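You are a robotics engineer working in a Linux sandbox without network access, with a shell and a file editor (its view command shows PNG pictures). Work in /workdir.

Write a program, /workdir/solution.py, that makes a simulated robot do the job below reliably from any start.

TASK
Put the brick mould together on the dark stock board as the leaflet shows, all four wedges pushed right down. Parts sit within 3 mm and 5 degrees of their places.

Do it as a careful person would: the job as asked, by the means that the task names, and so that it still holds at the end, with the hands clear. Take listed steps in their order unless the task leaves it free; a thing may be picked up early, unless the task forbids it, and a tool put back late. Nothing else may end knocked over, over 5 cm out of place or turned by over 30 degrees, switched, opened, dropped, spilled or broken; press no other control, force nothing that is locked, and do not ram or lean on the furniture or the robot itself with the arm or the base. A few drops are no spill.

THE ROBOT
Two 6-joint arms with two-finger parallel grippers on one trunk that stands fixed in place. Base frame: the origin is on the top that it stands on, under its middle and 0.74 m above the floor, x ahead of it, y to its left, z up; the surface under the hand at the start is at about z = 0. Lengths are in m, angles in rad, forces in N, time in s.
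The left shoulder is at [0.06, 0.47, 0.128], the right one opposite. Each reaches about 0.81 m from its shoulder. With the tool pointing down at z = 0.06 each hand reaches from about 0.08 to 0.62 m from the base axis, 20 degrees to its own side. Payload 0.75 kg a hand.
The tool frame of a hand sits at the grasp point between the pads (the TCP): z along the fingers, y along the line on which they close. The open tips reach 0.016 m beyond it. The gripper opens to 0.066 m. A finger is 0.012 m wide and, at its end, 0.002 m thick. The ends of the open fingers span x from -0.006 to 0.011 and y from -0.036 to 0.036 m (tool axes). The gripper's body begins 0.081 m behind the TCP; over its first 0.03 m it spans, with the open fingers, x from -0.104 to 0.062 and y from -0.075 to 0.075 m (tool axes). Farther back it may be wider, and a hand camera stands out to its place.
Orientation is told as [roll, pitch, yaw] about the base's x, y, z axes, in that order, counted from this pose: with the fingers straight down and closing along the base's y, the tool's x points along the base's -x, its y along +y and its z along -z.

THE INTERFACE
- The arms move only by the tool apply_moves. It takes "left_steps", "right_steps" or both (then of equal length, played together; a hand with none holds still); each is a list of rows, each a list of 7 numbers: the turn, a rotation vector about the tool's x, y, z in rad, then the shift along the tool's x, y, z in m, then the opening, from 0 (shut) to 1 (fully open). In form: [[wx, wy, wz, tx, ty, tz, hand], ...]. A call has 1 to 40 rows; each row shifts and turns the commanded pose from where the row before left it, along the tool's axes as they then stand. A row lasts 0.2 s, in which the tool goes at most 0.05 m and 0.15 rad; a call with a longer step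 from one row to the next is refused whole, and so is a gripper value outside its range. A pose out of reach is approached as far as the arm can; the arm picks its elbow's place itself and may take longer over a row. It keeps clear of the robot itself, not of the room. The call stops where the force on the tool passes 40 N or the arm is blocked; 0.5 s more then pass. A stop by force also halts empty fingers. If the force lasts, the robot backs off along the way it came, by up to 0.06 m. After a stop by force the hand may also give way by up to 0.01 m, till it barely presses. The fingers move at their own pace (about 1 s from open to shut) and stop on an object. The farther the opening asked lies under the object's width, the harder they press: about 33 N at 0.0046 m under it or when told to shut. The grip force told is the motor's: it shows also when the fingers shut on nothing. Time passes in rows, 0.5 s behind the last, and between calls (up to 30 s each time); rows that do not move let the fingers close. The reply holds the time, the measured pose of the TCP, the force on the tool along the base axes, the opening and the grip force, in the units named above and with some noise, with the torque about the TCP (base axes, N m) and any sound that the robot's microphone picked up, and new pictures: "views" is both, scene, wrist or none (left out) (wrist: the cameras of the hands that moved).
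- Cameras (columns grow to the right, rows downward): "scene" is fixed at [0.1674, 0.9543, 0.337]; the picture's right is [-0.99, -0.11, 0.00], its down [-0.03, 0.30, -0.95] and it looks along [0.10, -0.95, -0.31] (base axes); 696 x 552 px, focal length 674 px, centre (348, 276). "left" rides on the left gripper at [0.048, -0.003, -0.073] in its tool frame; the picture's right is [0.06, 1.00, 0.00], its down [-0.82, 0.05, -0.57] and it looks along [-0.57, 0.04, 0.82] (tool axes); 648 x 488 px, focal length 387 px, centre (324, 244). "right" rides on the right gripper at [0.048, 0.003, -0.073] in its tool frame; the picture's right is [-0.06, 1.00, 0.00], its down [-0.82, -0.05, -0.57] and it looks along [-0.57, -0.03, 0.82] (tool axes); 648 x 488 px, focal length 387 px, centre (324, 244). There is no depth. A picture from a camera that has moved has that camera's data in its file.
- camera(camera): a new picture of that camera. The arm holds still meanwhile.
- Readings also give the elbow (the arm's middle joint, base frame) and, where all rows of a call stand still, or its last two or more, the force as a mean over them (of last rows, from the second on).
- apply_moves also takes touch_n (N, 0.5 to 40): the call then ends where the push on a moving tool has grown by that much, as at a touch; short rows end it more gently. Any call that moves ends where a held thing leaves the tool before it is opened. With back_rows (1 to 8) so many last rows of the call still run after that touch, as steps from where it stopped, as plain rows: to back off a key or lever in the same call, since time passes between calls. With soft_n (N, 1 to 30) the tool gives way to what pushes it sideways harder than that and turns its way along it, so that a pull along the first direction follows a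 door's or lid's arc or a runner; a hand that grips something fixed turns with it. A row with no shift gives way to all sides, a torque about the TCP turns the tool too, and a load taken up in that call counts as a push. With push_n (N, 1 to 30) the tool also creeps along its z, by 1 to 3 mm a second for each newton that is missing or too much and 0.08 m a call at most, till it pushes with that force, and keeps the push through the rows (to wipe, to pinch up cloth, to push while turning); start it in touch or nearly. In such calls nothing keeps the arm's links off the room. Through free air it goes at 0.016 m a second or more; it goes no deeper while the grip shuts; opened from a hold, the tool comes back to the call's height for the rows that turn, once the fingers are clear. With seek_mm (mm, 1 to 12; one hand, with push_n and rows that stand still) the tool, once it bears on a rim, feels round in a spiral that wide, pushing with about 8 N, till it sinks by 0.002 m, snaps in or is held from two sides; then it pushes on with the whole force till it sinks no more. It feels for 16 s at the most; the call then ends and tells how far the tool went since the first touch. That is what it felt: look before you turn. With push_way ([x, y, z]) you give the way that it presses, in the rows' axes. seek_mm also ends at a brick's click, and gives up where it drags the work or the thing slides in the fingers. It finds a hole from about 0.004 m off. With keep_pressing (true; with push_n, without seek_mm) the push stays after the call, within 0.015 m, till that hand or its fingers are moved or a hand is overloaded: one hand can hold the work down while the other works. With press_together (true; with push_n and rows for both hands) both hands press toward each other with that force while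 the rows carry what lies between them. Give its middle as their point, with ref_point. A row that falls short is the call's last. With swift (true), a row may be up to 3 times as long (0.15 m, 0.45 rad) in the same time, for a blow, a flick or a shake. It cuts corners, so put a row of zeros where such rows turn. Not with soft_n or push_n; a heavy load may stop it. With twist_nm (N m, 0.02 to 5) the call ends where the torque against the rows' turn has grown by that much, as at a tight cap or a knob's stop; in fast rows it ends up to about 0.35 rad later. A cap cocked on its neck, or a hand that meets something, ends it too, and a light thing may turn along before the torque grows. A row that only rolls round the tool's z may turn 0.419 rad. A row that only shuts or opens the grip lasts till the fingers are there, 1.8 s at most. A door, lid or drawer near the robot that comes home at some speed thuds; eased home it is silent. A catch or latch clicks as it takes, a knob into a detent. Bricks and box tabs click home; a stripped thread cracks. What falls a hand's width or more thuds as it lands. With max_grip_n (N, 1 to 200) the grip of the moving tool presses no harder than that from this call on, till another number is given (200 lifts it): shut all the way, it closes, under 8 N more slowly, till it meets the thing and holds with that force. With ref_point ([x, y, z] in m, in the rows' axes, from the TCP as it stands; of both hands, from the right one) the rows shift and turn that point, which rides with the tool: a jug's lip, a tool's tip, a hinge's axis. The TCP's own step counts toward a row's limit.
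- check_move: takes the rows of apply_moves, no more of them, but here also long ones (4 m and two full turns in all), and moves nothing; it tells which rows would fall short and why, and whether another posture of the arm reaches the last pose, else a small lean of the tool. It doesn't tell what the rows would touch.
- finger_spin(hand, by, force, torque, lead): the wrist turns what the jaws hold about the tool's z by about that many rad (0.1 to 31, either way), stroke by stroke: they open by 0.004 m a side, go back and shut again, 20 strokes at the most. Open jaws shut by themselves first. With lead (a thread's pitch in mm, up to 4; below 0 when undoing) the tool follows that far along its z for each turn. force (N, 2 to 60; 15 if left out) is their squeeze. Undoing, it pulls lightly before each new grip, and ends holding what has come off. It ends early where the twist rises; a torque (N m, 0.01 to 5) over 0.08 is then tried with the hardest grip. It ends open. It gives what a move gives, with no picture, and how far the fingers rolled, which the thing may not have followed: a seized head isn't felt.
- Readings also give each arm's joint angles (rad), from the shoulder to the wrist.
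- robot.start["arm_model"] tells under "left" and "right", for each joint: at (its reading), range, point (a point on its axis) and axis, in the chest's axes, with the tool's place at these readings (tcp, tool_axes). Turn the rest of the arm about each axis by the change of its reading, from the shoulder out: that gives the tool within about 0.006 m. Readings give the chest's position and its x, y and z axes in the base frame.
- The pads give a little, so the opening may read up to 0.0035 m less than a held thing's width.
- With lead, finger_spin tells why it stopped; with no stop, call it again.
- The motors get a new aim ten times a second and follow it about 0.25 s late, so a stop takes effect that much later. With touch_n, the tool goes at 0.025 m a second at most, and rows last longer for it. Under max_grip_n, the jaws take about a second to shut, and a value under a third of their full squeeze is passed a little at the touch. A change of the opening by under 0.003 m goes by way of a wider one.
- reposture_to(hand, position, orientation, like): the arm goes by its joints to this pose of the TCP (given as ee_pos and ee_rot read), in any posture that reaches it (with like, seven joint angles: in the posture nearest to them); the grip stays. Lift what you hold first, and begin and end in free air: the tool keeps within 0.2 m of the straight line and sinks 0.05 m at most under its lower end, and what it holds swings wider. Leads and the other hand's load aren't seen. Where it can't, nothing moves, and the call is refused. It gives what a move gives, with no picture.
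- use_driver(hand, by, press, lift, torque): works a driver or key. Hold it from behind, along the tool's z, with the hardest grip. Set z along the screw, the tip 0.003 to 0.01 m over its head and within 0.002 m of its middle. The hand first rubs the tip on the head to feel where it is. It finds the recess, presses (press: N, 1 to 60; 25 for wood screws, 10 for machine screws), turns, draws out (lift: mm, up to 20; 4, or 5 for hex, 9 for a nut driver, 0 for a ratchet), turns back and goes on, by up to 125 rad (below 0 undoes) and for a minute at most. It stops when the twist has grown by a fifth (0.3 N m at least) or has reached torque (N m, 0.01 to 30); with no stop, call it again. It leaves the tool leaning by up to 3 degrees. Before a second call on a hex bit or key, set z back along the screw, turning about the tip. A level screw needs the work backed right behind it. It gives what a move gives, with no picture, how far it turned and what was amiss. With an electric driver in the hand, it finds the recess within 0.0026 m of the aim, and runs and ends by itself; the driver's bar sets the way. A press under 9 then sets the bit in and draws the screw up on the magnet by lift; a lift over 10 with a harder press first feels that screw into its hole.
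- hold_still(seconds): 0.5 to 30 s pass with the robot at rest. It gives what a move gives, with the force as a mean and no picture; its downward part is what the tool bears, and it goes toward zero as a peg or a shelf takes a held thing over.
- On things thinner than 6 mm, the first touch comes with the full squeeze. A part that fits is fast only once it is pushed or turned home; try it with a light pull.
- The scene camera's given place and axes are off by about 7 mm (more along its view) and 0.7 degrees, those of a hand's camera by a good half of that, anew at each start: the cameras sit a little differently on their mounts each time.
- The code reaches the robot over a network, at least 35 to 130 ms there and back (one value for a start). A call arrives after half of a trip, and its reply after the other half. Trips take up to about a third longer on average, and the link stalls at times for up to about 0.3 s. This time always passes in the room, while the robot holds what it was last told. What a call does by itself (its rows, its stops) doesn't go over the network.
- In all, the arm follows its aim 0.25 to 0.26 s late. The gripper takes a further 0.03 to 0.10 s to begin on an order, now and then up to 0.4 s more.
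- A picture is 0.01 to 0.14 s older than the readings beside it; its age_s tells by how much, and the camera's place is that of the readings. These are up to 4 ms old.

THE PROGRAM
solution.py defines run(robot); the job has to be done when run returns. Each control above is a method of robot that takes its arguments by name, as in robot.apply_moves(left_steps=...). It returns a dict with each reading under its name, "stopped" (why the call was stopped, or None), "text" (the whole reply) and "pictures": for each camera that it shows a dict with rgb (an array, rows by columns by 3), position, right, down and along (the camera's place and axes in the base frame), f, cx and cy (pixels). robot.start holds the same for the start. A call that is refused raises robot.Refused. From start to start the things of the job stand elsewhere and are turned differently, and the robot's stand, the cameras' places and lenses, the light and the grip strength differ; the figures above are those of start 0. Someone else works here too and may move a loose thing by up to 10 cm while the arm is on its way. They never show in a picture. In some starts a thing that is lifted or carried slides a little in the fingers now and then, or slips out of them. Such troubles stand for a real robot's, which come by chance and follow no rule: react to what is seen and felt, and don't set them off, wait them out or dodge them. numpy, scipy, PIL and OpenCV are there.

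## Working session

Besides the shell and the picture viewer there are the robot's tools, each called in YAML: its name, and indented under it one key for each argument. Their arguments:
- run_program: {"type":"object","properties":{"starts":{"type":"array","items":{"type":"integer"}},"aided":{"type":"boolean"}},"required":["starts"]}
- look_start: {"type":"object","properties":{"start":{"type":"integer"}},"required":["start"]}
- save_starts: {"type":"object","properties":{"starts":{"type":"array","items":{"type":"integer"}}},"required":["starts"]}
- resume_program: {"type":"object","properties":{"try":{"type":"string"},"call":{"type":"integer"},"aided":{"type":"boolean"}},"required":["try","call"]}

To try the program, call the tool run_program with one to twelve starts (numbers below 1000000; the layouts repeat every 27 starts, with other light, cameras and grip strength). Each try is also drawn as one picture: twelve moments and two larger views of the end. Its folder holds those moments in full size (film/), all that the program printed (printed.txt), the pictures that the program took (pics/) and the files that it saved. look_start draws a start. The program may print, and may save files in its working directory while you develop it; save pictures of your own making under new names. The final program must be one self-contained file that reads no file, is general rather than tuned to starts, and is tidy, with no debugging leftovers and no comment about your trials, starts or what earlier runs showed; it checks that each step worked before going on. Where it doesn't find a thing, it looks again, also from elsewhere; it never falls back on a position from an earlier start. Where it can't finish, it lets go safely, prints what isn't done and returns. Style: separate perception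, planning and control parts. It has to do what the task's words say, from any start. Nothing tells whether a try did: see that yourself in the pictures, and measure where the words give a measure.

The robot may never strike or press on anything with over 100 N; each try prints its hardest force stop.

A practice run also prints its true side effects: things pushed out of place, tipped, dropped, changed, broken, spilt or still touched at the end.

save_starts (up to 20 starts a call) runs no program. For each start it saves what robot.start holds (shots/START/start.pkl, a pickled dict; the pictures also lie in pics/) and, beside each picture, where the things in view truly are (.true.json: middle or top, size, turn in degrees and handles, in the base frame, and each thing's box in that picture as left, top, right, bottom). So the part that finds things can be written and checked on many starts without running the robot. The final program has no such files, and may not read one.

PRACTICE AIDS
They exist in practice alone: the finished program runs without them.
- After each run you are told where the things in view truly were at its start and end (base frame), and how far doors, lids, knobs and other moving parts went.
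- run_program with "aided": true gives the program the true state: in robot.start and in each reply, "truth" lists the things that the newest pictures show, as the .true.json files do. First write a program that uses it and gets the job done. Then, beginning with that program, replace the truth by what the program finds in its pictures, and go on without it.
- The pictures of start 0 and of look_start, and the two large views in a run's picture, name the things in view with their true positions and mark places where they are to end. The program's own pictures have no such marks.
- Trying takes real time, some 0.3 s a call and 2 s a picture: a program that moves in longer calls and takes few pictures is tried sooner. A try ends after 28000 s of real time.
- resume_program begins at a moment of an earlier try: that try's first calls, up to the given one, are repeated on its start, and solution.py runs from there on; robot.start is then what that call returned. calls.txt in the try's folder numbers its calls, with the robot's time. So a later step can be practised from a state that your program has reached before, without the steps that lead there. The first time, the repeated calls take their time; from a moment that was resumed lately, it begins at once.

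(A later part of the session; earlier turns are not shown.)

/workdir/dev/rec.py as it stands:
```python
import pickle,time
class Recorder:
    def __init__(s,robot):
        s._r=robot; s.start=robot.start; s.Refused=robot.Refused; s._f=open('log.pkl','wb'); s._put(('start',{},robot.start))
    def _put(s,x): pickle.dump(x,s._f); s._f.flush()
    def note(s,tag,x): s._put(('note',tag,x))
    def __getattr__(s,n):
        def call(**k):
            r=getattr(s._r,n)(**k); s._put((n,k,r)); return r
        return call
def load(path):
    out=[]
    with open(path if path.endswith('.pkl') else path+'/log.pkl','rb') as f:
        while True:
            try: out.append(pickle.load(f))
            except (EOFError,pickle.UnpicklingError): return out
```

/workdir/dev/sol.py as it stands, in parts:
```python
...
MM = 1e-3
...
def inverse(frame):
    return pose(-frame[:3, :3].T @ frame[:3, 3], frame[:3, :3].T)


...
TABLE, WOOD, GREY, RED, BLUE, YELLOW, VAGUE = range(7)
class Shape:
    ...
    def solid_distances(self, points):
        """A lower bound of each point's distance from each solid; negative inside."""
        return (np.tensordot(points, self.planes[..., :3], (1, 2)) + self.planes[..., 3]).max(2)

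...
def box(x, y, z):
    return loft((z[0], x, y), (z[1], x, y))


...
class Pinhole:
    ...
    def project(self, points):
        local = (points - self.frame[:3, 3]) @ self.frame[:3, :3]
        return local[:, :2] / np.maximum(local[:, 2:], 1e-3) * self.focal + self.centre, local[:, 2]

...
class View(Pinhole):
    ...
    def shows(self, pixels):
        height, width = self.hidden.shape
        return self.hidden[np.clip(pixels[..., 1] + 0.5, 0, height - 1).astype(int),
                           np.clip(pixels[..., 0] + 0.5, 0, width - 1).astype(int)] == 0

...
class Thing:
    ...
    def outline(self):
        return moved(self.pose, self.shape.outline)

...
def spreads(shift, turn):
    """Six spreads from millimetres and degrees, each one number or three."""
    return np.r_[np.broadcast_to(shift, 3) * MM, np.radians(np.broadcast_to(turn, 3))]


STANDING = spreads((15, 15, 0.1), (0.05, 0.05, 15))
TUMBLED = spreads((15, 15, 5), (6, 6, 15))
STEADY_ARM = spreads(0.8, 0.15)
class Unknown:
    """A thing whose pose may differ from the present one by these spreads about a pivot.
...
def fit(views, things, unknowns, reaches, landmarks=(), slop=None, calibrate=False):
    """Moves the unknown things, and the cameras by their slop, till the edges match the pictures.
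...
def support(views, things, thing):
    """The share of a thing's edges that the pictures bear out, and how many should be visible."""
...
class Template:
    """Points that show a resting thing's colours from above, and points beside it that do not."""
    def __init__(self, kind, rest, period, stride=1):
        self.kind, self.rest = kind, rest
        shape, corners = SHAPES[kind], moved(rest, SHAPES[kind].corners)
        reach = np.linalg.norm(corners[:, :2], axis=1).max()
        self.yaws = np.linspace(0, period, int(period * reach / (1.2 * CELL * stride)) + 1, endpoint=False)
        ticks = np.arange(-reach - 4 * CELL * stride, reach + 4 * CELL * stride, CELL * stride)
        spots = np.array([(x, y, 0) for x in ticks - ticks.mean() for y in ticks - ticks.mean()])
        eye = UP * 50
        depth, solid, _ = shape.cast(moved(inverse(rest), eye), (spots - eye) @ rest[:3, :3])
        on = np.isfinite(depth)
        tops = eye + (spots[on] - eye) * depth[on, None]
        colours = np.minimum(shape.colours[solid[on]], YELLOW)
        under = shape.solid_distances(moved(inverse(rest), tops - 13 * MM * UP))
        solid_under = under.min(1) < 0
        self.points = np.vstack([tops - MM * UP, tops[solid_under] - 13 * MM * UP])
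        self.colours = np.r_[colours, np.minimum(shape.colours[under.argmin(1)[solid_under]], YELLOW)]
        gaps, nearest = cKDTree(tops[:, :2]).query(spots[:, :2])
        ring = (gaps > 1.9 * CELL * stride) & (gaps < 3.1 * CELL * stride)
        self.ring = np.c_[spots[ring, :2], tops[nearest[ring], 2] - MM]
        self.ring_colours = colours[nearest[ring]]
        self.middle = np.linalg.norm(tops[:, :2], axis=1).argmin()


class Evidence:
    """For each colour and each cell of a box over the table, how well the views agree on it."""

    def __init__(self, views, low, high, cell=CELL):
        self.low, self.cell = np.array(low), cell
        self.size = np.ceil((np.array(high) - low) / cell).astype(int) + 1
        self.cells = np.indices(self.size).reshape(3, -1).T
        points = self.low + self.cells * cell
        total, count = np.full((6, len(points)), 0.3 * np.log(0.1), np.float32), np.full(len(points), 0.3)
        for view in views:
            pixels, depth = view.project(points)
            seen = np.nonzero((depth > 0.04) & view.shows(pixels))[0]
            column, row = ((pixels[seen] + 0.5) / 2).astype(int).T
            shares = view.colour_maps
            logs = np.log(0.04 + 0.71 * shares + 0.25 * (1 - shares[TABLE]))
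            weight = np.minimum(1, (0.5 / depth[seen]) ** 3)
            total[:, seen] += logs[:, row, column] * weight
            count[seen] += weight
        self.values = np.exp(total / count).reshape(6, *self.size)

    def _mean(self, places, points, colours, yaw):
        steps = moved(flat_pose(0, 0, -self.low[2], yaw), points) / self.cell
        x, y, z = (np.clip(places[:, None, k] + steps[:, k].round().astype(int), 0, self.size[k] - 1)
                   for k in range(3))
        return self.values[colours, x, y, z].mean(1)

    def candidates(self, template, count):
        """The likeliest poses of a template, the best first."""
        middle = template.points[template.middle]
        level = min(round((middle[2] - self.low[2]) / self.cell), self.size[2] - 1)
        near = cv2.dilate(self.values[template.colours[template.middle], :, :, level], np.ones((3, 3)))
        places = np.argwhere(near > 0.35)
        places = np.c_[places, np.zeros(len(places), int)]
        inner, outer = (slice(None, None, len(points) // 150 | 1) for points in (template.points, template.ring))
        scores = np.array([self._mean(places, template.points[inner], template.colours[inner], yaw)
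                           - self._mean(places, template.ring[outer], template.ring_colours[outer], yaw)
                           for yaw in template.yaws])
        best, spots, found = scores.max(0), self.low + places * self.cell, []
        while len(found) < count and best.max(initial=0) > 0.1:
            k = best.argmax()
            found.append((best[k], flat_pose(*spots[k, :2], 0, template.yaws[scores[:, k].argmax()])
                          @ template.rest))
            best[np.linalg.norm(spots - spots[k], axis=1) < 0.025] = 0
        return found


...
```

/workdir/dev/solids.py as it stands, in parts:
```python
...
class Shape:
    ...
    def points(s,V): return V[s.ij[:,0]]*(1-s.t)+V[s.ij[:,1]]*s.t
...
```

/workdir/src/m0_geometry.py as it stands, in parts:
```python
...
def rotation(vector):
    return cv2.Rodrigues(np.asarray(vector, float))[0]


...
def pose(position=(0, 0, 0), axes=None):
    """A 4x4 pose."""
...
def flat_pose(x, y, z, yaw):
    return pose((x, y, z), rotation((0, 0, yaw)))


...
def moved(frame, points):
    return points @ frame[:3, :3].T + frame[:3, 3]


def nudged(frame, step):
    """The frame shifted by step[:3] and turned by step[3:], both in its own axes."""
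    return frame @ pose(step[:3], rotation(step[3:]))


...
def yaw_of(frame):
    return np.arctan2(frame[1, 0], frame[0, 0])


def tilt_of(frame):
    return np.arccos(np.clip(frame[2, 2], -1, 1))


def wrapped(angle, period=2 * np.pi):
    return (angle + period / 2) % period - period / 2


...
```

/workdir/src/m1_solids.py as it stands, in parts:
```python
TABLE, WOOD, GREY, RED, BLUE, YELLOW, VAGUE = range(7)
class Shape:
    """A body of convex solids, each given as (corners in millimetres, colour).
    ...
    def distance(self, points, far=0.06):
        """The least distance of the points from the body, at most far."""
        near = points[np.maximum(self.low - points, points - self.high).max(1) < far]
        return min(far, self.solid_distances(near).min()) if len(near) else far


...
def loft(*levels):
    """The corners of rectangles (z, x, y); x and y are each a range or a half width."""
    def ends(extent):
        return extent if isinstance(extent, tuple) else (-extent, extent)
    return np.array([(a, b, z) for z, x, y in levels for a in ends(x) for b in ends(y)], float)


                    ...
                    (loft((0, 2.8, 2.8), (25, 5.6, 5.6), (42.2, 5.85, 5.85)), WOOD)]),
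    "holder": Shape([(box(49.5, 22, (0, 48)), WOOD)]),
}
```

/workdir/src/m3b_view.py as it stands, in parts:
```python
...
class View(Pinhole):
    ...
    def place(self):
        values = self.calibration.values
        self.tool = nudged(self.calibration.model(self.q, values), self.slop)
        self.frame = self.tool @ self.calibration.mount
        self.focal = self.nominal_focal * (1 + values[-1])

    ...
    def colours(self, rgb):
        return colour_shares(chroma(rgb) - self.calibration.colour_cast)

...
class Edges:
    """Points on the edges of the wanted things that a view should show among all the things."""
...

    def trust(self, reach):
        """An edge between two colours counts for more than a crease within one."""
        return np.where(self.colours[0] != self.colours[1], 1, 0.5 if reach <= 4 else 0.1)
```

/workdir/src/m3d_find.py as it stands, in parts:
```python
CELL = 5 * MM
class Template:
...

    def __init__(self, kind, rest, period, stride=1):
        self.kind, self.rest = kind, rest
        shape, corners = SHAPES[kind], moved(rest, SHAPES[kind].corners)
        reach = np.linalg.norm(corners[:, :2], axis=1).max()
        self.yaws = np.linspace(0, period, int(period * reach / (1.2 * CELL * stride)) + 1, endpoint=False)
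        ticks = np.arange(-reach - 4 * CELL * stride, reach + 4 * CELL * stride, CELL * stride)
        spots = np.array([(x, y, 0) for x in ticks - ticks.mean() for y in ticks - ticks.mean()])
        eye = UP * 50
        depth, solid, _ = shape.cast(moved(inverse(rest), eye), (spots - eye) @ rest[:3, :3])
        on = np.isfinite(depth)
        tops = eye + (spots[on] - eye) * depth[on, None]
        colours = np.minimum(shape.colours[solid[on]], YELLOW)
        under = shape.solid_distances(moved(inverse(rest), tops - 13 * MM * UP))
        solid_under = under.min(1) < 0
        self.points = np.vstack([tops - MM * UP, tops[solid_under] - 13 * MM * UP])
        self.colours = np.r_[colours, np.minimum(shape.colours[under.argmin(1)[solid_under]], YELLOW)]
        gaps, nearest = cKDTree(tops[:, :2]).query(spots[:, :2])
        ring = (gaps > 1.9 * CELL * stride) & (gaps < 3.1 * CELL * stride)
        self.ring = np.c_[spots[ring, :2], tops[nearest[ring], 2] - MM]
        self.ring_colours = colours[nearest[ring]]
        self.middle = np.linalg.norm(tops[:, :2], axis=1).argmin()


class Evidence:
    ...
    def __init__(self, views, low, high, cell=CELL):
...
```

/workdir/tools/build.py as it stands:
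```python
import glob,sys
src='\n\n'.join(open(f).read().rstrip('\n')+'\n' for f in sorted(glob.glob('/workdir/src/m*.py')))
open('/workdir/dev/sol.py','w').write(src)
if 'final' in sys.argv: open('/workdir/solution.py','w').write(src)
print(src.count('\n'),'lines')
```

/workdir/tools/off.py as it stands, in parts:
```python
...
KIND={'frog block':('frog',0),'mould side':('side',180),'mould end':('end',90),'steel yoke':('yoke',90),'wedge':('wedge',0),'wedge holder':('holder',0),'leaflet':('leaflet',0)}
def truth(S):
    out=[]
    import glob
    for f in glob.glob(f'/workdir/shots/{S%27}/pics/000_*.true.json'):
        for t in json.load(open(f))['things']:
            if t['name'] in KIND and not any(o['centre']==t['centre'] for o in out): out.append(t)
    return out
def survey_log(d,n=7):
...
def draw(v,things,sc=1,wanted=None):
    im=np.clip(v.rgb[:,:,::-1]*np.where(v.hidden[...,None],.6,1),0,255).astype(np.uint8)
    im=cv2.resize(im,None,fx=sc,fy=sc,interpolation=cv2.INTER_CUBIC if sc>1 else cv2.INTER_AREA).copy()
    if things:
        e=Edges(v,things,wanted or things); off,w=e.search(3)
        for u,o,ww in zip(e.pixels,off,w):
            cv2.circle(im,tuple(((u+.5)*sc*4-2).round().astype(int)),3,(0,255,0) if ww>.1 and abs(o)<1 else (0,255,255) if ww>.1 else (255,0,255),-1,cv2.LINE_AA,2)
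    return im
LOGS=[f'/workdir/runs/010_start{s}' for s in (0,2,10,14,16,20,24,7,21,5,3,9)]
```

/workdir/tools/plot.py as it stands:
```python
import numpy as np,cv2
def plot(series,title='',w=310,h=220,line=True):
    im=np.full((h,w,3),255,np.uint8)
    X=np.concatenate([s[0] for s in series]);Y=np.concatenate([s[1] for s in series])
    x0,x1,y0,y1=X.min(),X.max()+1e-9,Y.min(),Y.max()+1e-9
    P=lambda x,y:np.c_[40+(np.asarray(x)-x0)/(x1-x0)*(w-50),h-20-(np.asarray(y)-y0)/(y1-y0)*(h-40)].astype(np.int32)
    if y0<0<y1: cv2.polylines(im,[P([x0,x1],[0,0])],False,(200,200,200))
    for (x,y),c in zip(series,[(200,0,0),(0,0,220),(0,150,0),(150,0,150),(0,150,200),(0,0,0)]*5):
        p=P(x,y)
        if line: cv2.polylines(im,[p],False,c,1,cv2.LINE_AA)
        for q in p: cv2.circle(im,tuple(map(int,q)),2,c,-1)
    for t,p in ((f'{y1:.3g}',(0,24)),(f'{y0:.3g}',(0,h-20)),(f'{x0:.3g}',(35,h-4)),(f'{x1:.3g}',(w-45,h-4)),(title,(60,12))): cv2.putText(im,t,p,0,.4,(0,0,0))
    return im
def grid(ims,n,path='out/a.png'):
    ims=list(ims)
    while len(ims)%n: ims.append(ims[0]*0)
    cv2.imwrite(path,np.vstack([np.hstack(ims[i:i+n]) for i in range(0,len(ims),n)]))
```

View /workdir/out/a.png

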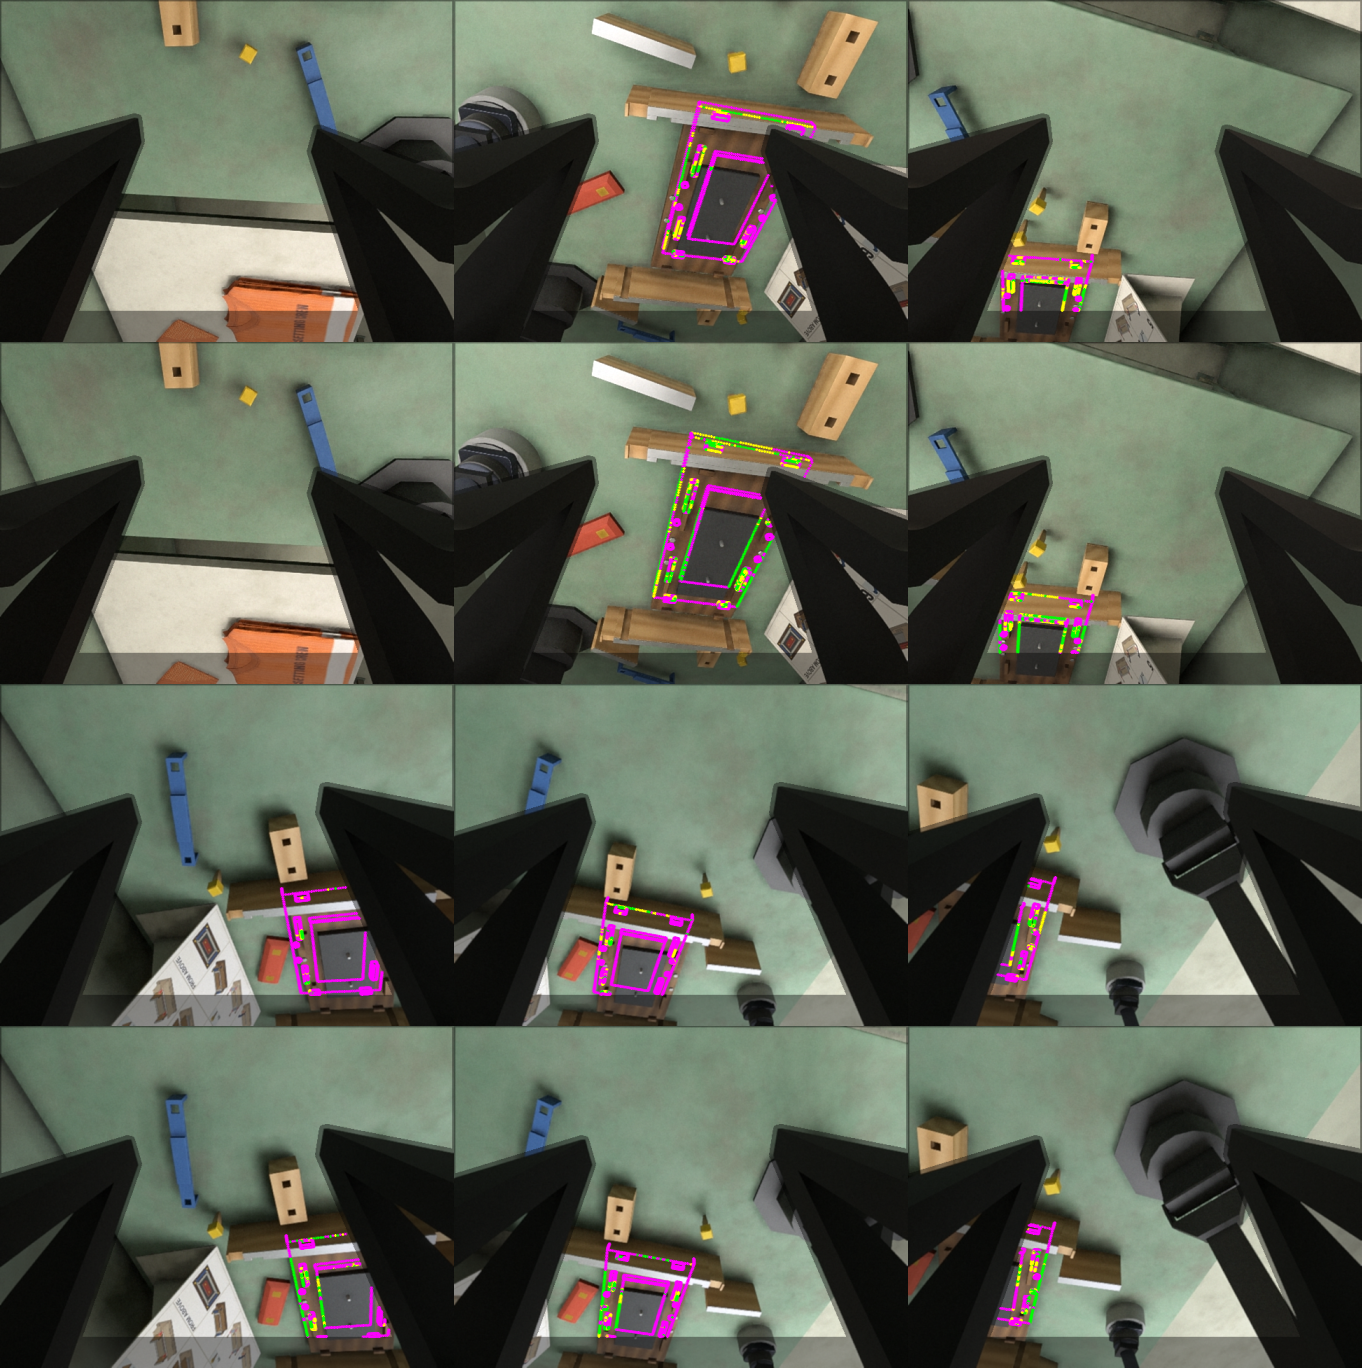

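```bash
cd /workdir; export OMP_NUM_THREADS=1 OPENBLAS_NUM_THREADS=1; python3 - <<'EOF'
s=open('src/m3b_view.py').read()
old=s[s.index("    def trust(self, reach):"):]
new='''    def trust(self, reach):
        """The wider the search, the sooner are creases, and then wooden outlines, mistaken."""
        crease = self.colours[0] == self.colours[1]
        common = self.colours.max(0) <= WOOD
        return np.where(crease, 0.5 if reach <= 4 else 0.1, 1) * np.where(common & (reach > 12), 0.1, 1)
'''
open('src/m3b_view.py','w').write(s.replace(old,new))
EOF
python3 tools/build.py; cd tools; cat > t_board.py <<'EOF'
from off import *
T=Template('board',np.eye(4),0,stride=2)
for d in LOGS:
    t0=time.time(); st,cal,views=survey_log(d); t1=time.time()
    E=Evidence(views,(0.1,-.45,.01),(.6,.45,.04),.01); C=E.candidates(T,3); t2=time.time()
    b=Thing('board',C[0][1])
    V=[v for v in views if len(Edges(v,[b],[b]).points)>100 and abs(v.frame[1,3]-b.pose[1,3])<.36]
    u=Unknown(b,spreads((30,30,.1),.01))
    fit(V,[b],[u],(40,30,20,14,8,5,3,2),slop=STEADY_ARM,calibrate=True)
    for v in views: v.place()
    print(d[-8:],b.pose[:3,3],np.array([support([v],[b],b)[0] for v in V]).round(2),'t',round(time.time()-t2,1))
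    pickle.dump((cal,views,b),open('/workdir/out/stage1_'+d.split('start')[1]+'.pkl','wb'))
EOF
python3 t_board.py
```

```text
808 lines
0_start0 [ 0.38  -0.029 -0.   ] [0.77 0.8  0.84 0.91 0.76 0.74 0.61] t 3.4
0_start2 [ 0.331 -0.027  0.   ] [0.84 0.83 0.85 0.92 0.86 0.84 0.68] t 3.5
_start10 [ 0.377  0.068 -0.   ] [0.64 0.8  0.84 0.86 0.8  0.81 0.68] t 3.2
_start14 [ 0.329 -0.03  -0.   ] [0.89 0.9  0.91 0.91 0.87 0.8  0.67] t 3.3
_start16 [ 0.384 -0.126 -0.   ] [0.81 0.83 0.69 0.85 0.88 0.8 ] t 2.6
_start20 [ 0.335  0.116 -0.   ] [0.78 0.84 0.81 0.85 0.43] t 2.2
_start24 [ 0.382  0.017 -0.   ] [0.9  0.87 0.85 0.88 0.88 0.88 0.74] t 3.4
0_start7 [ 0.383 -0.13   0.   ] [0.73 0.75 0.78 0.9  0.87 0.77] t 2.8
_start21 [ 0.375 -0.127 -0.   ] [0.7  0.67 0.81 0.82 0.79 0.7 ] t 2.8
0_start5 [ 0.332 -0.026  0.   ] [0.81 0.83 0.84 0.76 0.84 0.76 0.67] t 3.6
0_start3 [ 0.381  0.07  -0.   ] [0.87 0.9  0.86 0.91 0.74 0.75 0.61] t 2.9
0_start9 [ 0.33  -0.028 -0.   ] [0.78 0.78 0.81 0.9  0.86 0.79 0.68] t 3.0
```

```bash
cd /workdir/tools; export OMP_NUM_THREADS=1 OPENBLAS_NUM_THREADS=1; cat > t_leaf.py <<'EOF'
from off import *
ims=[]
for S in (14,9,3):
    cal,views,b=pickle.load(open(f'/workdir/out/stage1_{S}.pkl','rb'))
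    t=[t for t in truth(S) if t['name']=='leaflet'][0]; print(t)
    M=flat_pose(*t['centre'][:2],0,np.radians(t['yaw']))
    P=moved(M,box(210,96.5,(0,265))*MM)
    sc=[]
    for v in views:
        g=moved(M,np.random.uniform([-.21,-.1,0],[.21,.1,.265],(300,3))); uv,z=v.project(g); sc.append((v.shows(uv)&(z>0)).mean())
    for i in np.argsort(sc)[::-1][:3]:
        v=views[i]; im=draw(v,[],1)
        for a in range(8):
            for c in range(a):
                if bin(a^c).count('1')==1:
                    uv,z=v.project(np.linspace(P[a],P[c],30)); uv=uv[z>.02]
                    if len(uv)>1: cv2.polylines(im,[uv.astype(np.int32)],False,(0,0,255),1)
        ims.append(cv2.resize(im,None,fx=.75,fy=.75,interpolation=cv2.INTER_AREA))
grid(ims,3,'/workdir/out/a.png')
EOF
python3 t_leaf.py
```

```text
{'name': 'leaflet', 'centre': [0.666, -0.03, 0.133], 'size': [0.42, 0.193, 0.265], 'yaw': -90.0, 'tilt': 0, 'foot_top_z': [0.0, 0.265], 'box': [191, 0, 434, 147]}
{'name': 'leaflet', 'centre': [0.641, -0.026, 0.133], 'size': [0.42, 0.193, 0.265], 'yaw': -92.0, 'tilt': 0, 'foot_top_z': [0.0, 0.265], 'box': [74, 150, 285, 351]}
{'name': 'leaflet', 'centre': [0.706, 0.182, 0.133], 'size': [0.42, 0.193, 0.265], 'yaw': -89.0, 'tilt': 0, 'foot_top_z': [0.0, 0.265], 'box': [0, 123, 235, 369]}
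```

View /workdir/out/a.png

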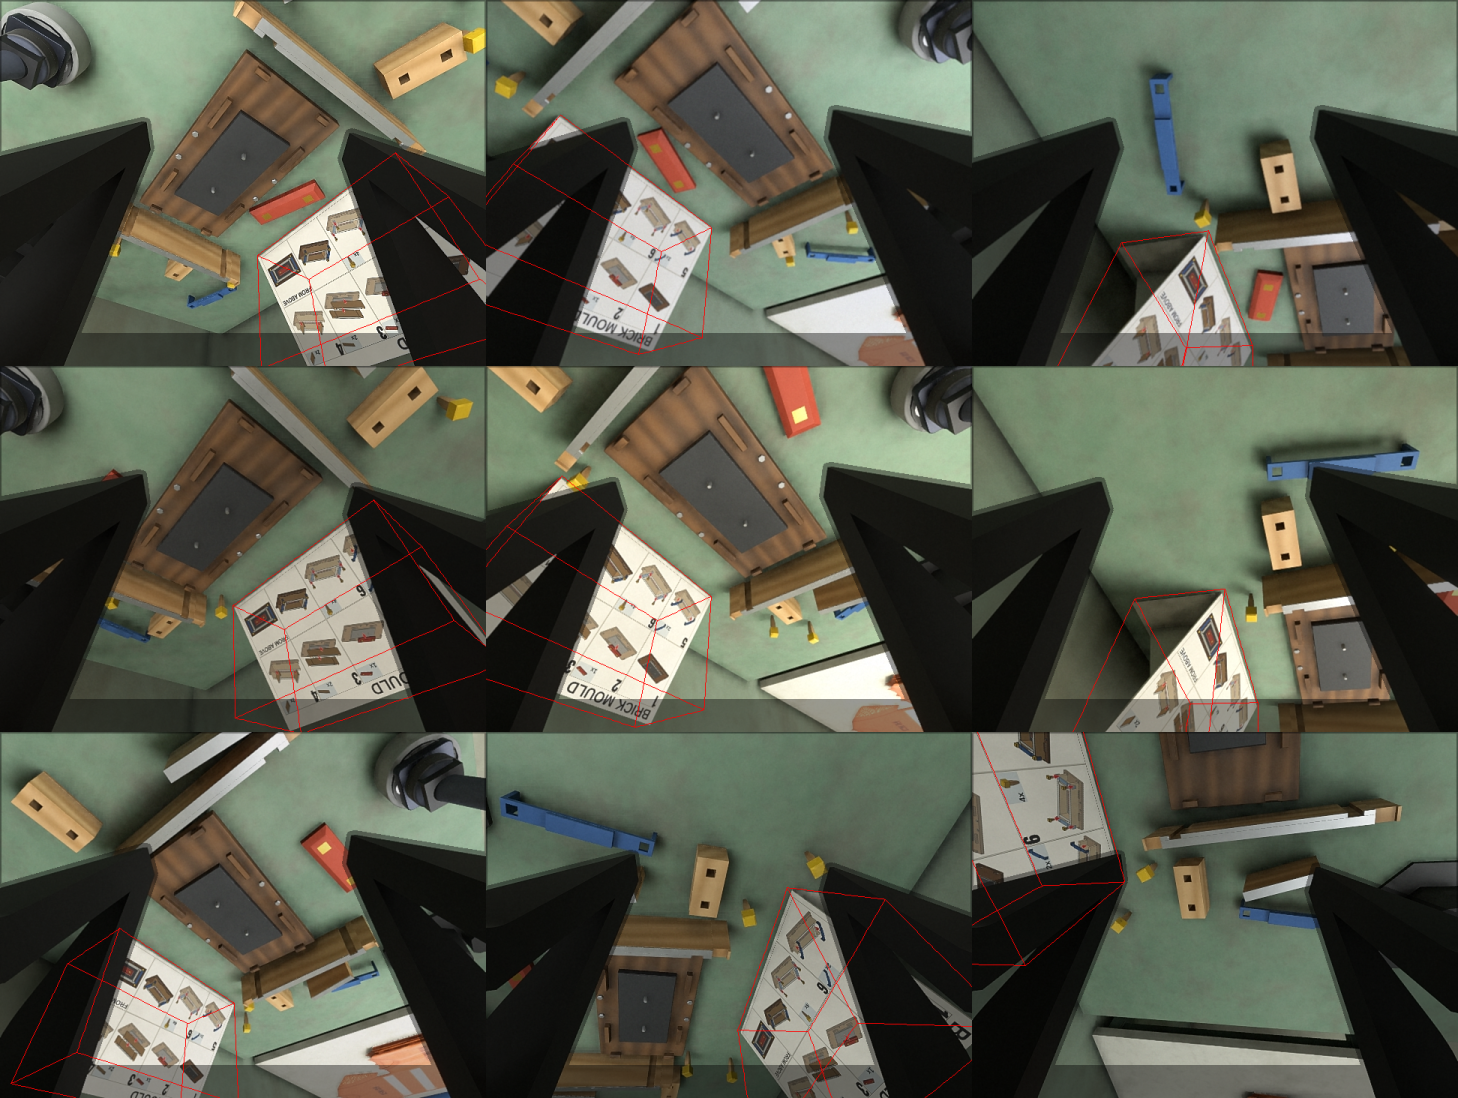

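```bash
cd /workdir; export OMP_NUM_THREADS=1 OPENBLAS_NUM_THREADS=1; python3 - <<'EOF'
s=open('src/m1_solids.py').read()
s=s.replace('''    "holder": Shape([(box(49.5, 22, (0, 48)), WOOD)]),
''','''    "holder": Shape([(box(49.5, 22, (0, 48)), WOOD)]),
    "leaflet": Shape([(loft((0, 96, 210), (264, (42, 44), 210)), GREY)]),
''')
open('src/m1_solids.py','w').write(s)
s=open('src/m3d_find.py').read()
s=s.replace("def __init__(self, kind, rest, period, stride=1):","def __init__(self, kind, rest, swing, stride=1):")
s=s.replace("self.yaws = np.linspace(0, period, int(period * reach / (1.2 * CELL * stride)) + 1, endpoint=False)",
"self.yaws = np.linspace(-swing, swing, int(2 * swing * reach / (1.2 * CELL * stride)) + 1)")
s+='''

UPRIGHT = np.eye(4)
LYING_WEDGE = pose((-0.031, 0, 2.8 * MM), rotation((0, np.pi / 2 - 0.168, 0)))


@functools.cache
def templates(kind):
    if kind in ("board", "leaflet"):
        return [Template(kind, UPRIGHT, 0.35 * (kind == "leaflet"), stride=2)]
    if kind == "wedge":
        return [Template(kind, UPRIGHT, 0), Template(kind, LYING_WEDGE, np.pi)]
    return [Template(kind, UPRIGHT, np.pi / 2)]


def best_views(views, thing, count):
    """The views that show the most of a thing, the near ones counting for more."""
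    def merit(view):
        pixels, depth = view.project(thing.outline)
        return (view.shows(pixels) & (depth > 0.02)).mean() / max(depth.mean(), 0.05)
    return sorted((view for view in views if merit(view) > 0.3), key=merit, reverse=True)[:count]


def settle(views, things, kind, frame):
    """A thing fitted to the pictures from a rough pose, and how well they bear it out."""
    turns = {"side": (0, np.pi), "wedge": (0, np.pi / 4) if tilt_of(frame) < 1 else (0,)}
    results = []
    for turn in turns.get(kind, (0,)):
        thing = Thing(kind, nudged(frame, (0, 0, 0, 0, 0, turn)))
        seeing = best_views(views, thing, 6)
        if seeing:
            fit(seeing, things + [thing], [Unknown(thing, TUMBLED if kind == "wedge" else STANDING)],
                (20, 12, 6, 3) if kind == "leaflet" else (8, 5, 3))
            results.append((support(seeing, things + [thing], thing)[0], thing))
    return max(results, key=lambda result: result[0], default=(0, None))


def overlaps(thing, things, depth):
    core = thing.outline + 0.25 * (thing.centre - thing.outline)
    return any(other.distance(np.vstack([core, thing.centre])) < -depth for other in things
               if (thing.kind, other.kind) != ("wedge", "holder"))


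def find(views, evidence, things, kind, count):
    """Up to so many more things of a kind, besides the known things."""
    options = [option for template in templates(kind) for option in evidence.candidates(template, count + 4)]
    found = []
    for score, frame in sorted(options, key=lambda option: -option[0]):
        if len(found) < count and not overlaps(Thing(kind, frame), things + found, 2 * MM):
            share, thing = settle(views, things + found, kind, frame)
            print(f"   {kind} {score:.2f} {share:.2f} {frame[:3, 3]}")
            if share > 0.4 and not overlaps(thing, things + found, 2 * MM):
                found.append(thing)
    return found
'''
open('src/m3d_find.py','w').write(s)
EOF
python3 tools/build.py; cd tools; cat >> off.py <<'EOF'
def compare(things,S,off=0):
    T=truth(S); out=[]
    for t in T:
        kind,dy=KIND[t['name']]
        if kind=='leaflet': dy=90
        c=[x for x in things if x.kind==kind]
        if not c: out.append(f'{kind}:MISSING'); continue
        x=min(c,key=lambda x:np.linalg.norm(x.centre-t['centre'])); d=(x.centre-t['centre'])*1e3-off
        per={'side':360,'wedge':90}.get(kind,180); e=np.degrees(wrapped(yaw_of(x.pose)-np.radians(t['yaw']+dy),np.radians(per)))
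        bad=np.linalg.norm(d)>5 or abs(e)>(8 if kind=='wedge' else 3) or abs(np.degrees(tilt_of(x.pose))-t['tilt'])>5
        if bad: out.append(f"{kind}{t['centre']}:{d.round(0)} {e:.0f}deg tilt {np.degrees(tilt_of(x.pose)):.0f}/{t['tilt']}")
    return out
EOF
cat > t_find.py <<'EOF'
from off import *
for S in map(int,sys.argv[1:]):
    cal,views,b=pickle.load(open(f'/workdir/out/stage1_{S}.pkl','rb')); t0=time.time()
    things=[b]
    things+=find(views,Evidence(views,(.42,-.55,0),(.86,.55,.27),.01),things,'leaflet',1); t1=time.time()
    E=Evidence(views,(-.02,-.7,0),(.7,.7,.085)); t2=time.time()
    for kind,n in (('side',2),('holder',2),('end',2),('yoke',2),('frog',1),('wedge',4)): things+=find(views,E,things,kind,n)
    print(S,len(things),compare(things,S),'t',np.diff([t0,t1,t2,time.time()]).round(1))
    pickle.dump((cal,views,things),open(f'/workdir/out/stage2_{S}.pkl','wb'))
EOF
python3 t_find.py 0 20
```

```text
863 lines
   leaflet 0.23 0.49 [0.7  0.01 0.  ]
   side 0.40 0.68 [ 0.41  -0.265  0.   ]
   side 0.37 0.71 [0.4  0.19 0.  ]
   holder 0.71 0.79 [0.455 0.3   0.   ]
   end 0.44 0.62 [ 0.2  -0.21  0.  ]
   end 0.42 0.81 [0.215 0.27  0.   ]
   yoke 0.74 0.73 [0.31 0.42 0.  ]
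   yoke 0.71 0.55 [ 0.255 -0.455  0.   ]
   frog 0.67 0.66 [ 0.16 -0.05  0.  ]
   wedge 0.80 0.56 [ 0.4   -0.365  0.   ]
   wedge 0.80 0.72 [0.41 0.44 0.  ]
   wedge 0.65 0.75 [0.565 0.25  0.   ]
   wedge 0.46 0.25 [ 0.56 -0.35  0.  ]
   wedge 0.22 0.15 [ 0.599 -0.312  0.003]
   wedge 0.22 0.02 [0.539 0.25  0.003]
   wedge 0.22 0.09 [ 0.505 -0.409  0.003]
   wedge 0.21 0.08 [ 0.588 -0.384  0.003]
   wedge 0.20 0.04 [0.43  0.249 0.003]
   wedge 0.15 0.00 [ 0.54 -0.4   0.  ]
   wedge 0.11 0.03 [0.455 0.255 0.   ]
0 13 ['yoke[0.249, -0.453, 0.022]:[ 5.  0. -0.] 0deg tilt 0/0', 'wedge[0.556, -0.346, 0.037]:[-156.  -21.   -4.] -7deg tilt 2/0', 'wedge[0.395, -0.366, 0.031]:[ 5. -1.  2.] 2deg tilt 2/0', 'holder[0.549, -0.373, 0.024]:[-91. 669.   0.] 15deg tilt 0/0'] t [ 0.8  3.7 20.6]
   leaflet 0.28 0.62 [0.64 0.01 0.  ]
   side 0.34 0.65 [0.355 0.33  0.   ]
   side 0.29 0.61 [ 0.31  -0.105  0.   ]
   holder 0.68 0.43 [0.42  0.445 0.   ]
   holder 0.56 0.10 [0.245 0.43  0.   ]
   holder 0.55 0.27 [ 0.445 -0.215  0.   ]
   end 0.37 0.69 [0.255 0.425 0.   ]
   end 0.37 0.63 [ 0.29  -0.165  0.   ]
   yoke 0.62 0.36 [ 0.24  -0.285  0.   ]
   yoke 0.58 0.52 [0.29  0.585 0.   ]
   yoke 0.51 0.55 [0.265 0.595 0.   ]
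   frog 0.67 0.69 [0.18 0.03 0.  ]
   wedge 0.77 0.36 [ 0.495 -0.325  0.   ]
   wedge 0.73 0.43 [0.61 0.48 0.  ]
   wedge 0.62 0.45 [0.55  0.395 0.   ]
   wedge 0.53 0.55 [ 0.296 -0.351  0.003]
   wedge 0.21 0.08 [0.389 0.485 0.003]
   wedge 0.15 0.02 [0.415 0.41  0.   ]
   wedge 0.14 0.15 [0.21 0.45 0.  ]
20 13 ['frog[0.179, 0.032, 0.01]:[ 5. -4.  0.] 0deg tilt 0/0', 'side[0.347, 0.337, 0.041]:[ 6. -4.  0.] -0deg tilt 0/0', 'end[0.239, 0.429, 0.041]:[13. -4. -0.] -1deg tilt 0/0', 'yoke[0.274, 0.59, 0.022]:[ 7. -1. -1.] -0deg tilt 0/0', 'wedge[0.6, 0.483, 0.031]:[11. -2.  5.] -2deg tilt 7/0', 'wedge[0.54, 0.395, 0.031]:[12. -3.  3.] -1deg tilt 3/0', 'side[0.308, -0.099, 0.041]:[ 6. -3.  0.] -0deg tilt 0/0', 'end[0.288, -0.162, 0.041]:[ 5. -4.  0.] 0deg tilt 0/0', 'yoke[0.238, -0.282, 0.022]:[ 48. 869.  -1.] -37deg tilt 0/0', 'wedge[0.322, -0.337, 0.008]:[ 5. -0.  4.] -12deg tilt 80/81', 'wedge[0.495, -0.322, 0.031]:[-168.  -15.  -19.] -11deg tilt 80/0', 'holder[0.446, -0.209, 0.024]:[-23. 650.   0.] 23deg tilt 0/0', 'holder[0.41, 0.445, 0.024]:[13. -4.  0.] 1deg tilt 0/0', 'leaflet[0.643, 0.016, 0.133]:[ 7. -4. -1.] -1deg tilt 0/0'] t [ 0.6  4.6 15.1]
```

```bash
cd /workdir; export OMP_NUM_THREADS=1 OPENBLAS_NUM_THREADS=1; python3 - <<'EOF'
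s=open('src/m3d_find.py').read()
a=s.index("class Evidence:"); b=s.index("UPRIGHT = ")
s=s[:a]+'''class Evidence:
    """For each colour and each cell of a box on the table, how well the views agree on it."""

    def __init__(self, views, low, high, cell=CELL):
        self.low, self.cell = np.array([*low, 0]), cell
        self.size = np.ceil((np.array(high) - self.low) / cell).astype(int) + 1
        self.points = self.low + np.indices(self.size).reshape(3, -1).T * cell
        total = np.full((len(self.points), 6), 0.3 * np.log(0.1), np.float32)
        count = np.full(len(self.points), 0.3, np.float32)
        for view in views:
            pixels, depth = view.project(self.points)
            seen = np.nonzero((depth > 0.04) & view.shows(pixels))[0]
            column, row = ((pixels[seen] + 0.5) / 2).astype(int).T
            shares = view.colour_maps
            logs = np.log(0.04 + 0.71 * shares + 0.25 * (1 - shares[TABLE])).transpose(1, 2, 0).copy()
            weight = np.minimum(1, (0.5 / depth[seen]) ** 3).astype(np.float32)
            total[seen] += logs[row, column] * weight[:, None]
            count[seen] += weight
        self.values = np.exp(total / count[:, None])

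    def explain(self, thing):
        """Takes out the cells that a known thing fills."""
        low, high = thing.outline.min(0) - CELL, thing.outline.max(0) + CELL
        near = np.nonzero(((self.points > low) & (self.points < high)).all(1))[0]
        inside = thing.shape.solid_distances(moved(inverse(thing.pose), self.points[near])).min(1) < 3 * MM
        self.values[near[inside]] *= 0.3

    def _mean(self, places, points, colours, yaw):
        sample = slice(None, None, len(points) // 150 | 1)
        steps = (points[sample] @ rotation((0, 0, yaw)).T / self.cell).round().astype(int)
        steps[:, 2] = steps[:, 2].clip(0, self.size[2] - 1)
        strides = np.array([self.size[1] * self.size[2], self.size[2], 1]) * 6
        indices = (places @ strides[:2])[:, None] + steps @ strides + colours[sample]
        return self.values.take(indices, mode="clip").mean(1)

    def candidates(self, template, count):
        """The likeliest poses of a template, each with its score."""
        everywhere = np.indices(self.size[:2]).reshape(2, -1).T
        core = self._mean(everywhere, template.points[template.core], template.colours[template.core], 0)
        places = everywhere[np.argsort(-core)[:1500]]
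        scores = np.array([self._mean(places, template.points, template.colours, yaw)
                           - self._mean(places, template.ring, template.ring_colours, yaw)
                           for yaw in template.yaws])
        best, spots, found = scores.max(0), self.low[:2] + places * self.cell, []
        while len(found) < count and best.max() > 0.15:
            k = best.argmax()
            yaw = template.yaws[scores[:, k].argmax()]
            found.append((best[k], flat_pose(*spots[k], 0, yaw) @ template.rest))
            best[np.linalg.norm(spots - spots[k], axis=1) < 0.025] = 0
        return found


'''+s[b:]
s=s.replace("        self.middle = np.linalg.norm(tops[:, :2], axis=1).argmin()\n","        self.core = np.linalg.norm(self.points[:, :2], axis=1) < 1.7 * CELL * stride\n")
s=s.replace("LYING_WEDGE = pose((-0.031, 0, 2.8 * MM), rotation((0, np.pi / 2 - 0.168, 0)))","LYING_WEDGE = pose((-0.05, 0, 2.8 * MM), rotation((0, np.pi / 2 - 0.168, 0)))")
a=s.index("def find(")
s=s[:a]+'''def find(views, evidence, things, kind, count, least):
    """Up to so many more things of a kind that the pictures bear out by at least this share."""
    options = [option for template in templates(kind) for option in evidence.candidates(template, count + 3)]
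    found = []
    for score, frame in sorted(options, key=lambda option: -option[0]):
        if len(found) < count and not overlaps(Thing(kind, frame), things + found):
            share, thing = settle(views, things + found, kind, frame)
            print(f"   {kind} {score:.2f} {share:.2f} {frame[:3, 3]}")
            if share > least and not overlaps(thing, things + found):
                found.append(thing)
                evidence.explain(thing)
    return found
'''
a=s.index("def overlaps("); b=s.index("def find(")
s=s[:a]+'''def overlaps(thing, things):
    inner = thing.outline + 0.25 * (thing.centre - thing.outline)
    return any(other.distance(np.vstack([inner, thing.centre])) < -2 * MM
               or other.kind == thing.kind and np.linalg.norm(other.centre - thing.centre) < 0.015
               for other in things if (thing.kind, other.kind) != ("wedge", "holder"))


'''+s[b:]
open('src/m3d_find.py','w').write(s)
EOF
python3 tools/build.py; cd tools; cat > t_find.py <<'EOF'
from off import *
import sol
if 'q' in sys.argv: sol.print=lambda *a:0; sys.argv.remove('q')
for S in map(int,sys.argv[1:]):
    cal,views,b=pickle.load(open(f'/workdir/out/stage1_{S}.pkl','rb')); t0=time.time()
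    things=[b]
    things+=find(views,Evidence(views,(.42,-.55),(.86,.55,.27),.01),things,'leaflet',1,.2); t1=time.time()
    for rnd,least in enumerate((.25,.4)):
        E=Evidence(views,(-.02,-.7),(.7,.7,.085)); t2=time.time()
        if rnd: things=things[:2]
        for t in things: E.explain(t)
        for kind,n in (('side',2),('end',2),('holder',2),('yoke',2),('frog',1),('wedge',4*rnd)): things+=find(views,E,things,kind,n,least) if n else []
        t3=time.time()
        fit(views,things,[Unknown(t,TUMBLED if t.kind=='wedge' else STANDING) for t in things[2:]]+[Unknown(b,spreads((30,30,.1),.01))],(8,5,3) if rnd==0 else (3,2),slop=STEADY_ARM,calibrate=True)
    print(S,len(things),compare(things,S),'t',np.diff([t0,t1,t2,t3,time.time()]).round(1),np.array([support(best_views(views,t,6),things,t)[0] for t in things]).round(2))
    pickle.dump((cal,views,things),open(f'/workdir/out/stage2_{S}.pkl','wb'))
EOF
python3 t_find.py q 0 20 2 10 14 16 > /tmp/a & python3 t_find.py q 24 7 21 5 3 9 > /tmp/b; wait; cat /tmp/a /tmp/b
```

```text
871 lines
0 13 ['wedge[0.556, -0.346, 0.037]:[-162.  -21.   -5.] -9deg tilt 0/0', 'holder[0.549, -0.373, 0.024]:[-89. 668.   0.] 15deg tilt 0/0'] t [ 0.7 15.1  8.5  3.9] [0.83 0.67 0.8  0.89 0.89 0.76 0.89 0.84 0.83 0.76 0.84 0.85 0.84]
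20 15 ['wedge[0.322, -0.337, 0.008]:[ 4. -1.  1.] -9deg tilt 80/81', 'leaflet[0.643, 0.016, 0.133]:[ 7. -4. -1.] -1deg tilt 0/0'] t [ 0.7 16.3  7.8  5.6] [0.78 0.39 0.87 0.84 0.89 0.75 0.94 0.89 0.84 0.82 0.83 0.86 0.86 0.81 0.87]
2 15 [] t [ 0.7 16.6  8.2  5.5] [0.84 0.53 0.86 0.86 0.89 0.82 0.93 0.92 0.93 0.88 0.73 0.88 0.84 0.85 0.8 ]
10 14 ['yoke[0.345, 0.229, 0.022]:[ -57. -550.   -1.] -57deg tilt 0/3'] t [ 0.5 12.2  6.5  4. ] [0.8  0.22 0.86 0.82 0.72 0.81 0.91 0.9  0.87 0.78 0.87 0.88 0.8  0.75]
14 15 [] t [ 0.6 11.8  6.2  4.5] [0.85 0.45 0.84 0.87 0.84 0.79 0.93 0.88 0.84 0.86 0.83 0.88 0.83 0.84 0.84]
16 14 ['yoke[0.466, -0.254, 0.022]:[-290.  560.   -1.] -47deg tilt 0/2'] t [ 0.5 11.4  5.3  2.9] [0.84 0.12 0.86 0.88 0.82 0.83 0.91 0.85 0.84 0.83 0.89 0.85 0.82 0.89]
24 15 ['leaflet[0.686, 0.07, 0.133]:[ 5. -2. -1.] -0deg tilt 0/0'] t [ 0.6 14.8  7.8  6.1] [0.88 0.54 0.88 0.89 0.85 0.75 0.9  0.9  0.9  0.85 0.82 0.86 0.86 0.86 0.78]
7 15 ['leaflet[0.679, -0.229, 0.133]:[ 5.  1. -1.] 0deg tilt 0/0'] t [ 0.6 16.1  7.9  4.5] [0.86 0.7  0.91 0.88 0.9  0.76 0.92 0.88 0.93 0.92 0.82 0.86 0.86 0.89 0.83]
21 15 ['frog[0.119, -0.143, 0.01]:[-7.  2. -0.] -0deg tilt 0/0', 'side[0.366, 0.094, 0.041]:[-6.  2. -0.] 1deg tilt 0/0', 'end[0.207, 0.166, 0.041]:[-6.  2.  0.] 0deg tilt 0/0', 'yoke[0.235, 0.336, 0.022]:[-7.  2. -1.] 0deg tilt 0/0', 'wedge[0.325, 0.164, 0.031]:[-6.  2.  1.] 0deg tilt 0/0', 'wedge[0.353, 0.256, 0.031]:[-6.  3.  1.] 3deg tilt 1/0', 'side[0.354, -0.358, 0.041]:[-6.  2. -0.] -1deg tilt 0/0', 'end[0.216, -0.433, 0.041]:[-6.  2.  0.] -0deg tilt 0/0', 'yoke[0.315, -0.621, 0.022]:[-6.  1. -1.] 0deg tilt 0/0', 'wedge[0.532, -0.403, 0.031]:[-6.  1.  0.] 2deg tilt 0/0', 'wedge[0.545, -0.447, 0.031]:[-6.  1.  0.] 1deg tilt 1/0', 'holder[0.46, -0.455, 0.024]:[-6.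  1.  0.] 0deg tilt 0/0', 'holder[0.46, 0.195, 0.024]:[-6.  2.  0.] -0deg tilt 0/0'] t [ 0.6 16.   9.2  5. ] [0.82 0.75 0.88 0.85 0.91 0.64 0.86 0.9  0.84 0.86 0.7  0.88 0.8  0.83 0.74]
5 15 [] t [ 0.6 13.8  7.4  4.9] [0.85 0.46 0.91 0.91 0.89 0.85 0.93 0.86 0.89 0.94 0.81 0.84 0.86 0.85 0.84]
3 15 ['leaflet[0.706, 0.182, 0.133]:[ 5. -2. -1.] -0deg tilt 0/0'] t [ 0.5 13.1  6.2  4.3] [0.86 0.46 0.9  0.88 0.88 0.86 0.91 0.93 0.86 0.87 0.82 0.91 0.87 0.86 0.89]
9 15 [] t [0.5 9.2 4.1 2.9] [0.83 0.62 0.89 0.89 0.87 0.83 0.91 0.93 0.88 0.84 0.82 0.85 0.9  0.86 0.8 ]
```

```bash
cd /workdir/tools; export OMP_NUM_THREADS=1 OPENBLAS_NUM_THREADS=1; cat > t_c.py <<'EOF'
from off import *
ims=[]
for S,P in ((0,(.549,-.373,.03)),(10,(.345,.229,.03)),(16,(.466,-.254,.03))):
    cal,views,things=pickle.load(open(f'/workdir/out/stage2_{S}.pkl','rb'))
    t=Thing('holder',pose(P)); V=best_views(views,t,5); print(len(V))
    for v in (V*5)[:5]:
        uv,z=v.project(np.array([P])); im=cv2.copyMakeBorder(draw(v,[],1),100,100,100,100,0); u,w=(uv[0]+100).astype(int).clip(90,[748+10,588+10])
        ims.append(cv2.resize(im[w-90:w+90,u-90:u+90],(270,270),interpolation=cv2.INTER_CUBIC))
grid(ims,5,'/workdir/out/a.png')
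EOF
python3 t_c.py
```

```text
5
5
5
```

View /workdir/out/a.png

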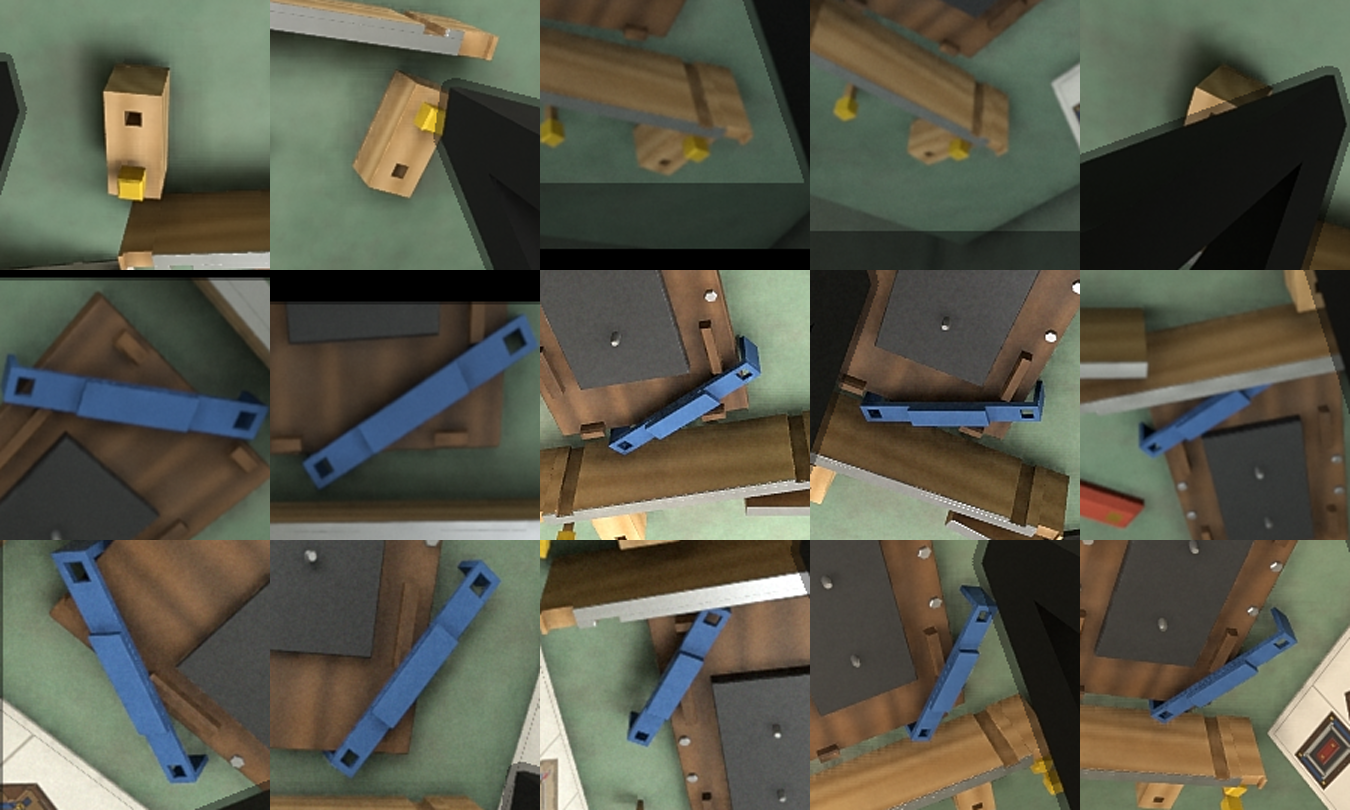

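```bash
cd /workdir/tools; export OMP_NUM_THREADS=1 OPENBLAS_NUM_THREADS=1; cat > t_c.py <<'EOF'
from off import *
cal,views,things=pickle.load(open(f'/workdir/out/stage2_0.pkl','rb'))
E=Evidence(views,(-.02,-.7),(.7,.7,.085))
for t in things: E.explain(t)
print([(round(float(s),2),p[:2,3]) for s,p in E.candidates(templates('holder')[0],6)])
print([(round(float(s),2),p[:2,3]) for s,p in E.candidates(templates('wedge')[0],3)])
h=find(views,E,things,'holder',1,.3); print(h and h[0].pose[:3,3])
w=find(views,E,things+h,'wedge',1,.3); print(w and w[0].pose[:3,3])
V=E.values.reshape(*E.size,6)
ims=[cv2.resize((np.clip(V[:,:,k][...,[BLUE,YELLOW,WOOD]],0,1)*255).astype(np.uint8)[::-1,::-1],None,fx=2.4,fy=2.4,interpolation=0) for k in (4,9,12,16)]
grid(ims,2,'/workdir/out/a.png')
EOF
python3 t_c.py
```

```text
[(0.51, array([ 0.45 , -0.075])), (0.5, array([ 0.45, -0.05])), (0.49, array([ 0.45 , -0.005])), (0.49, array([ 0.45, -0.1 ])), (0.49, array([0.45 , 0.025])), (0.46, array([ 0.445, -0.145]))]
[(0.51, array([ 0.555, -0.35 ])), (0.2, array([ 0.39 , -0.375])), (0.18, array([0.405, 0.45 ]))]
[]
   wedge 0.51 0.31 [ 0.555 -0.35   0.   ]
[ 0.557 -0.349  0.007]
```

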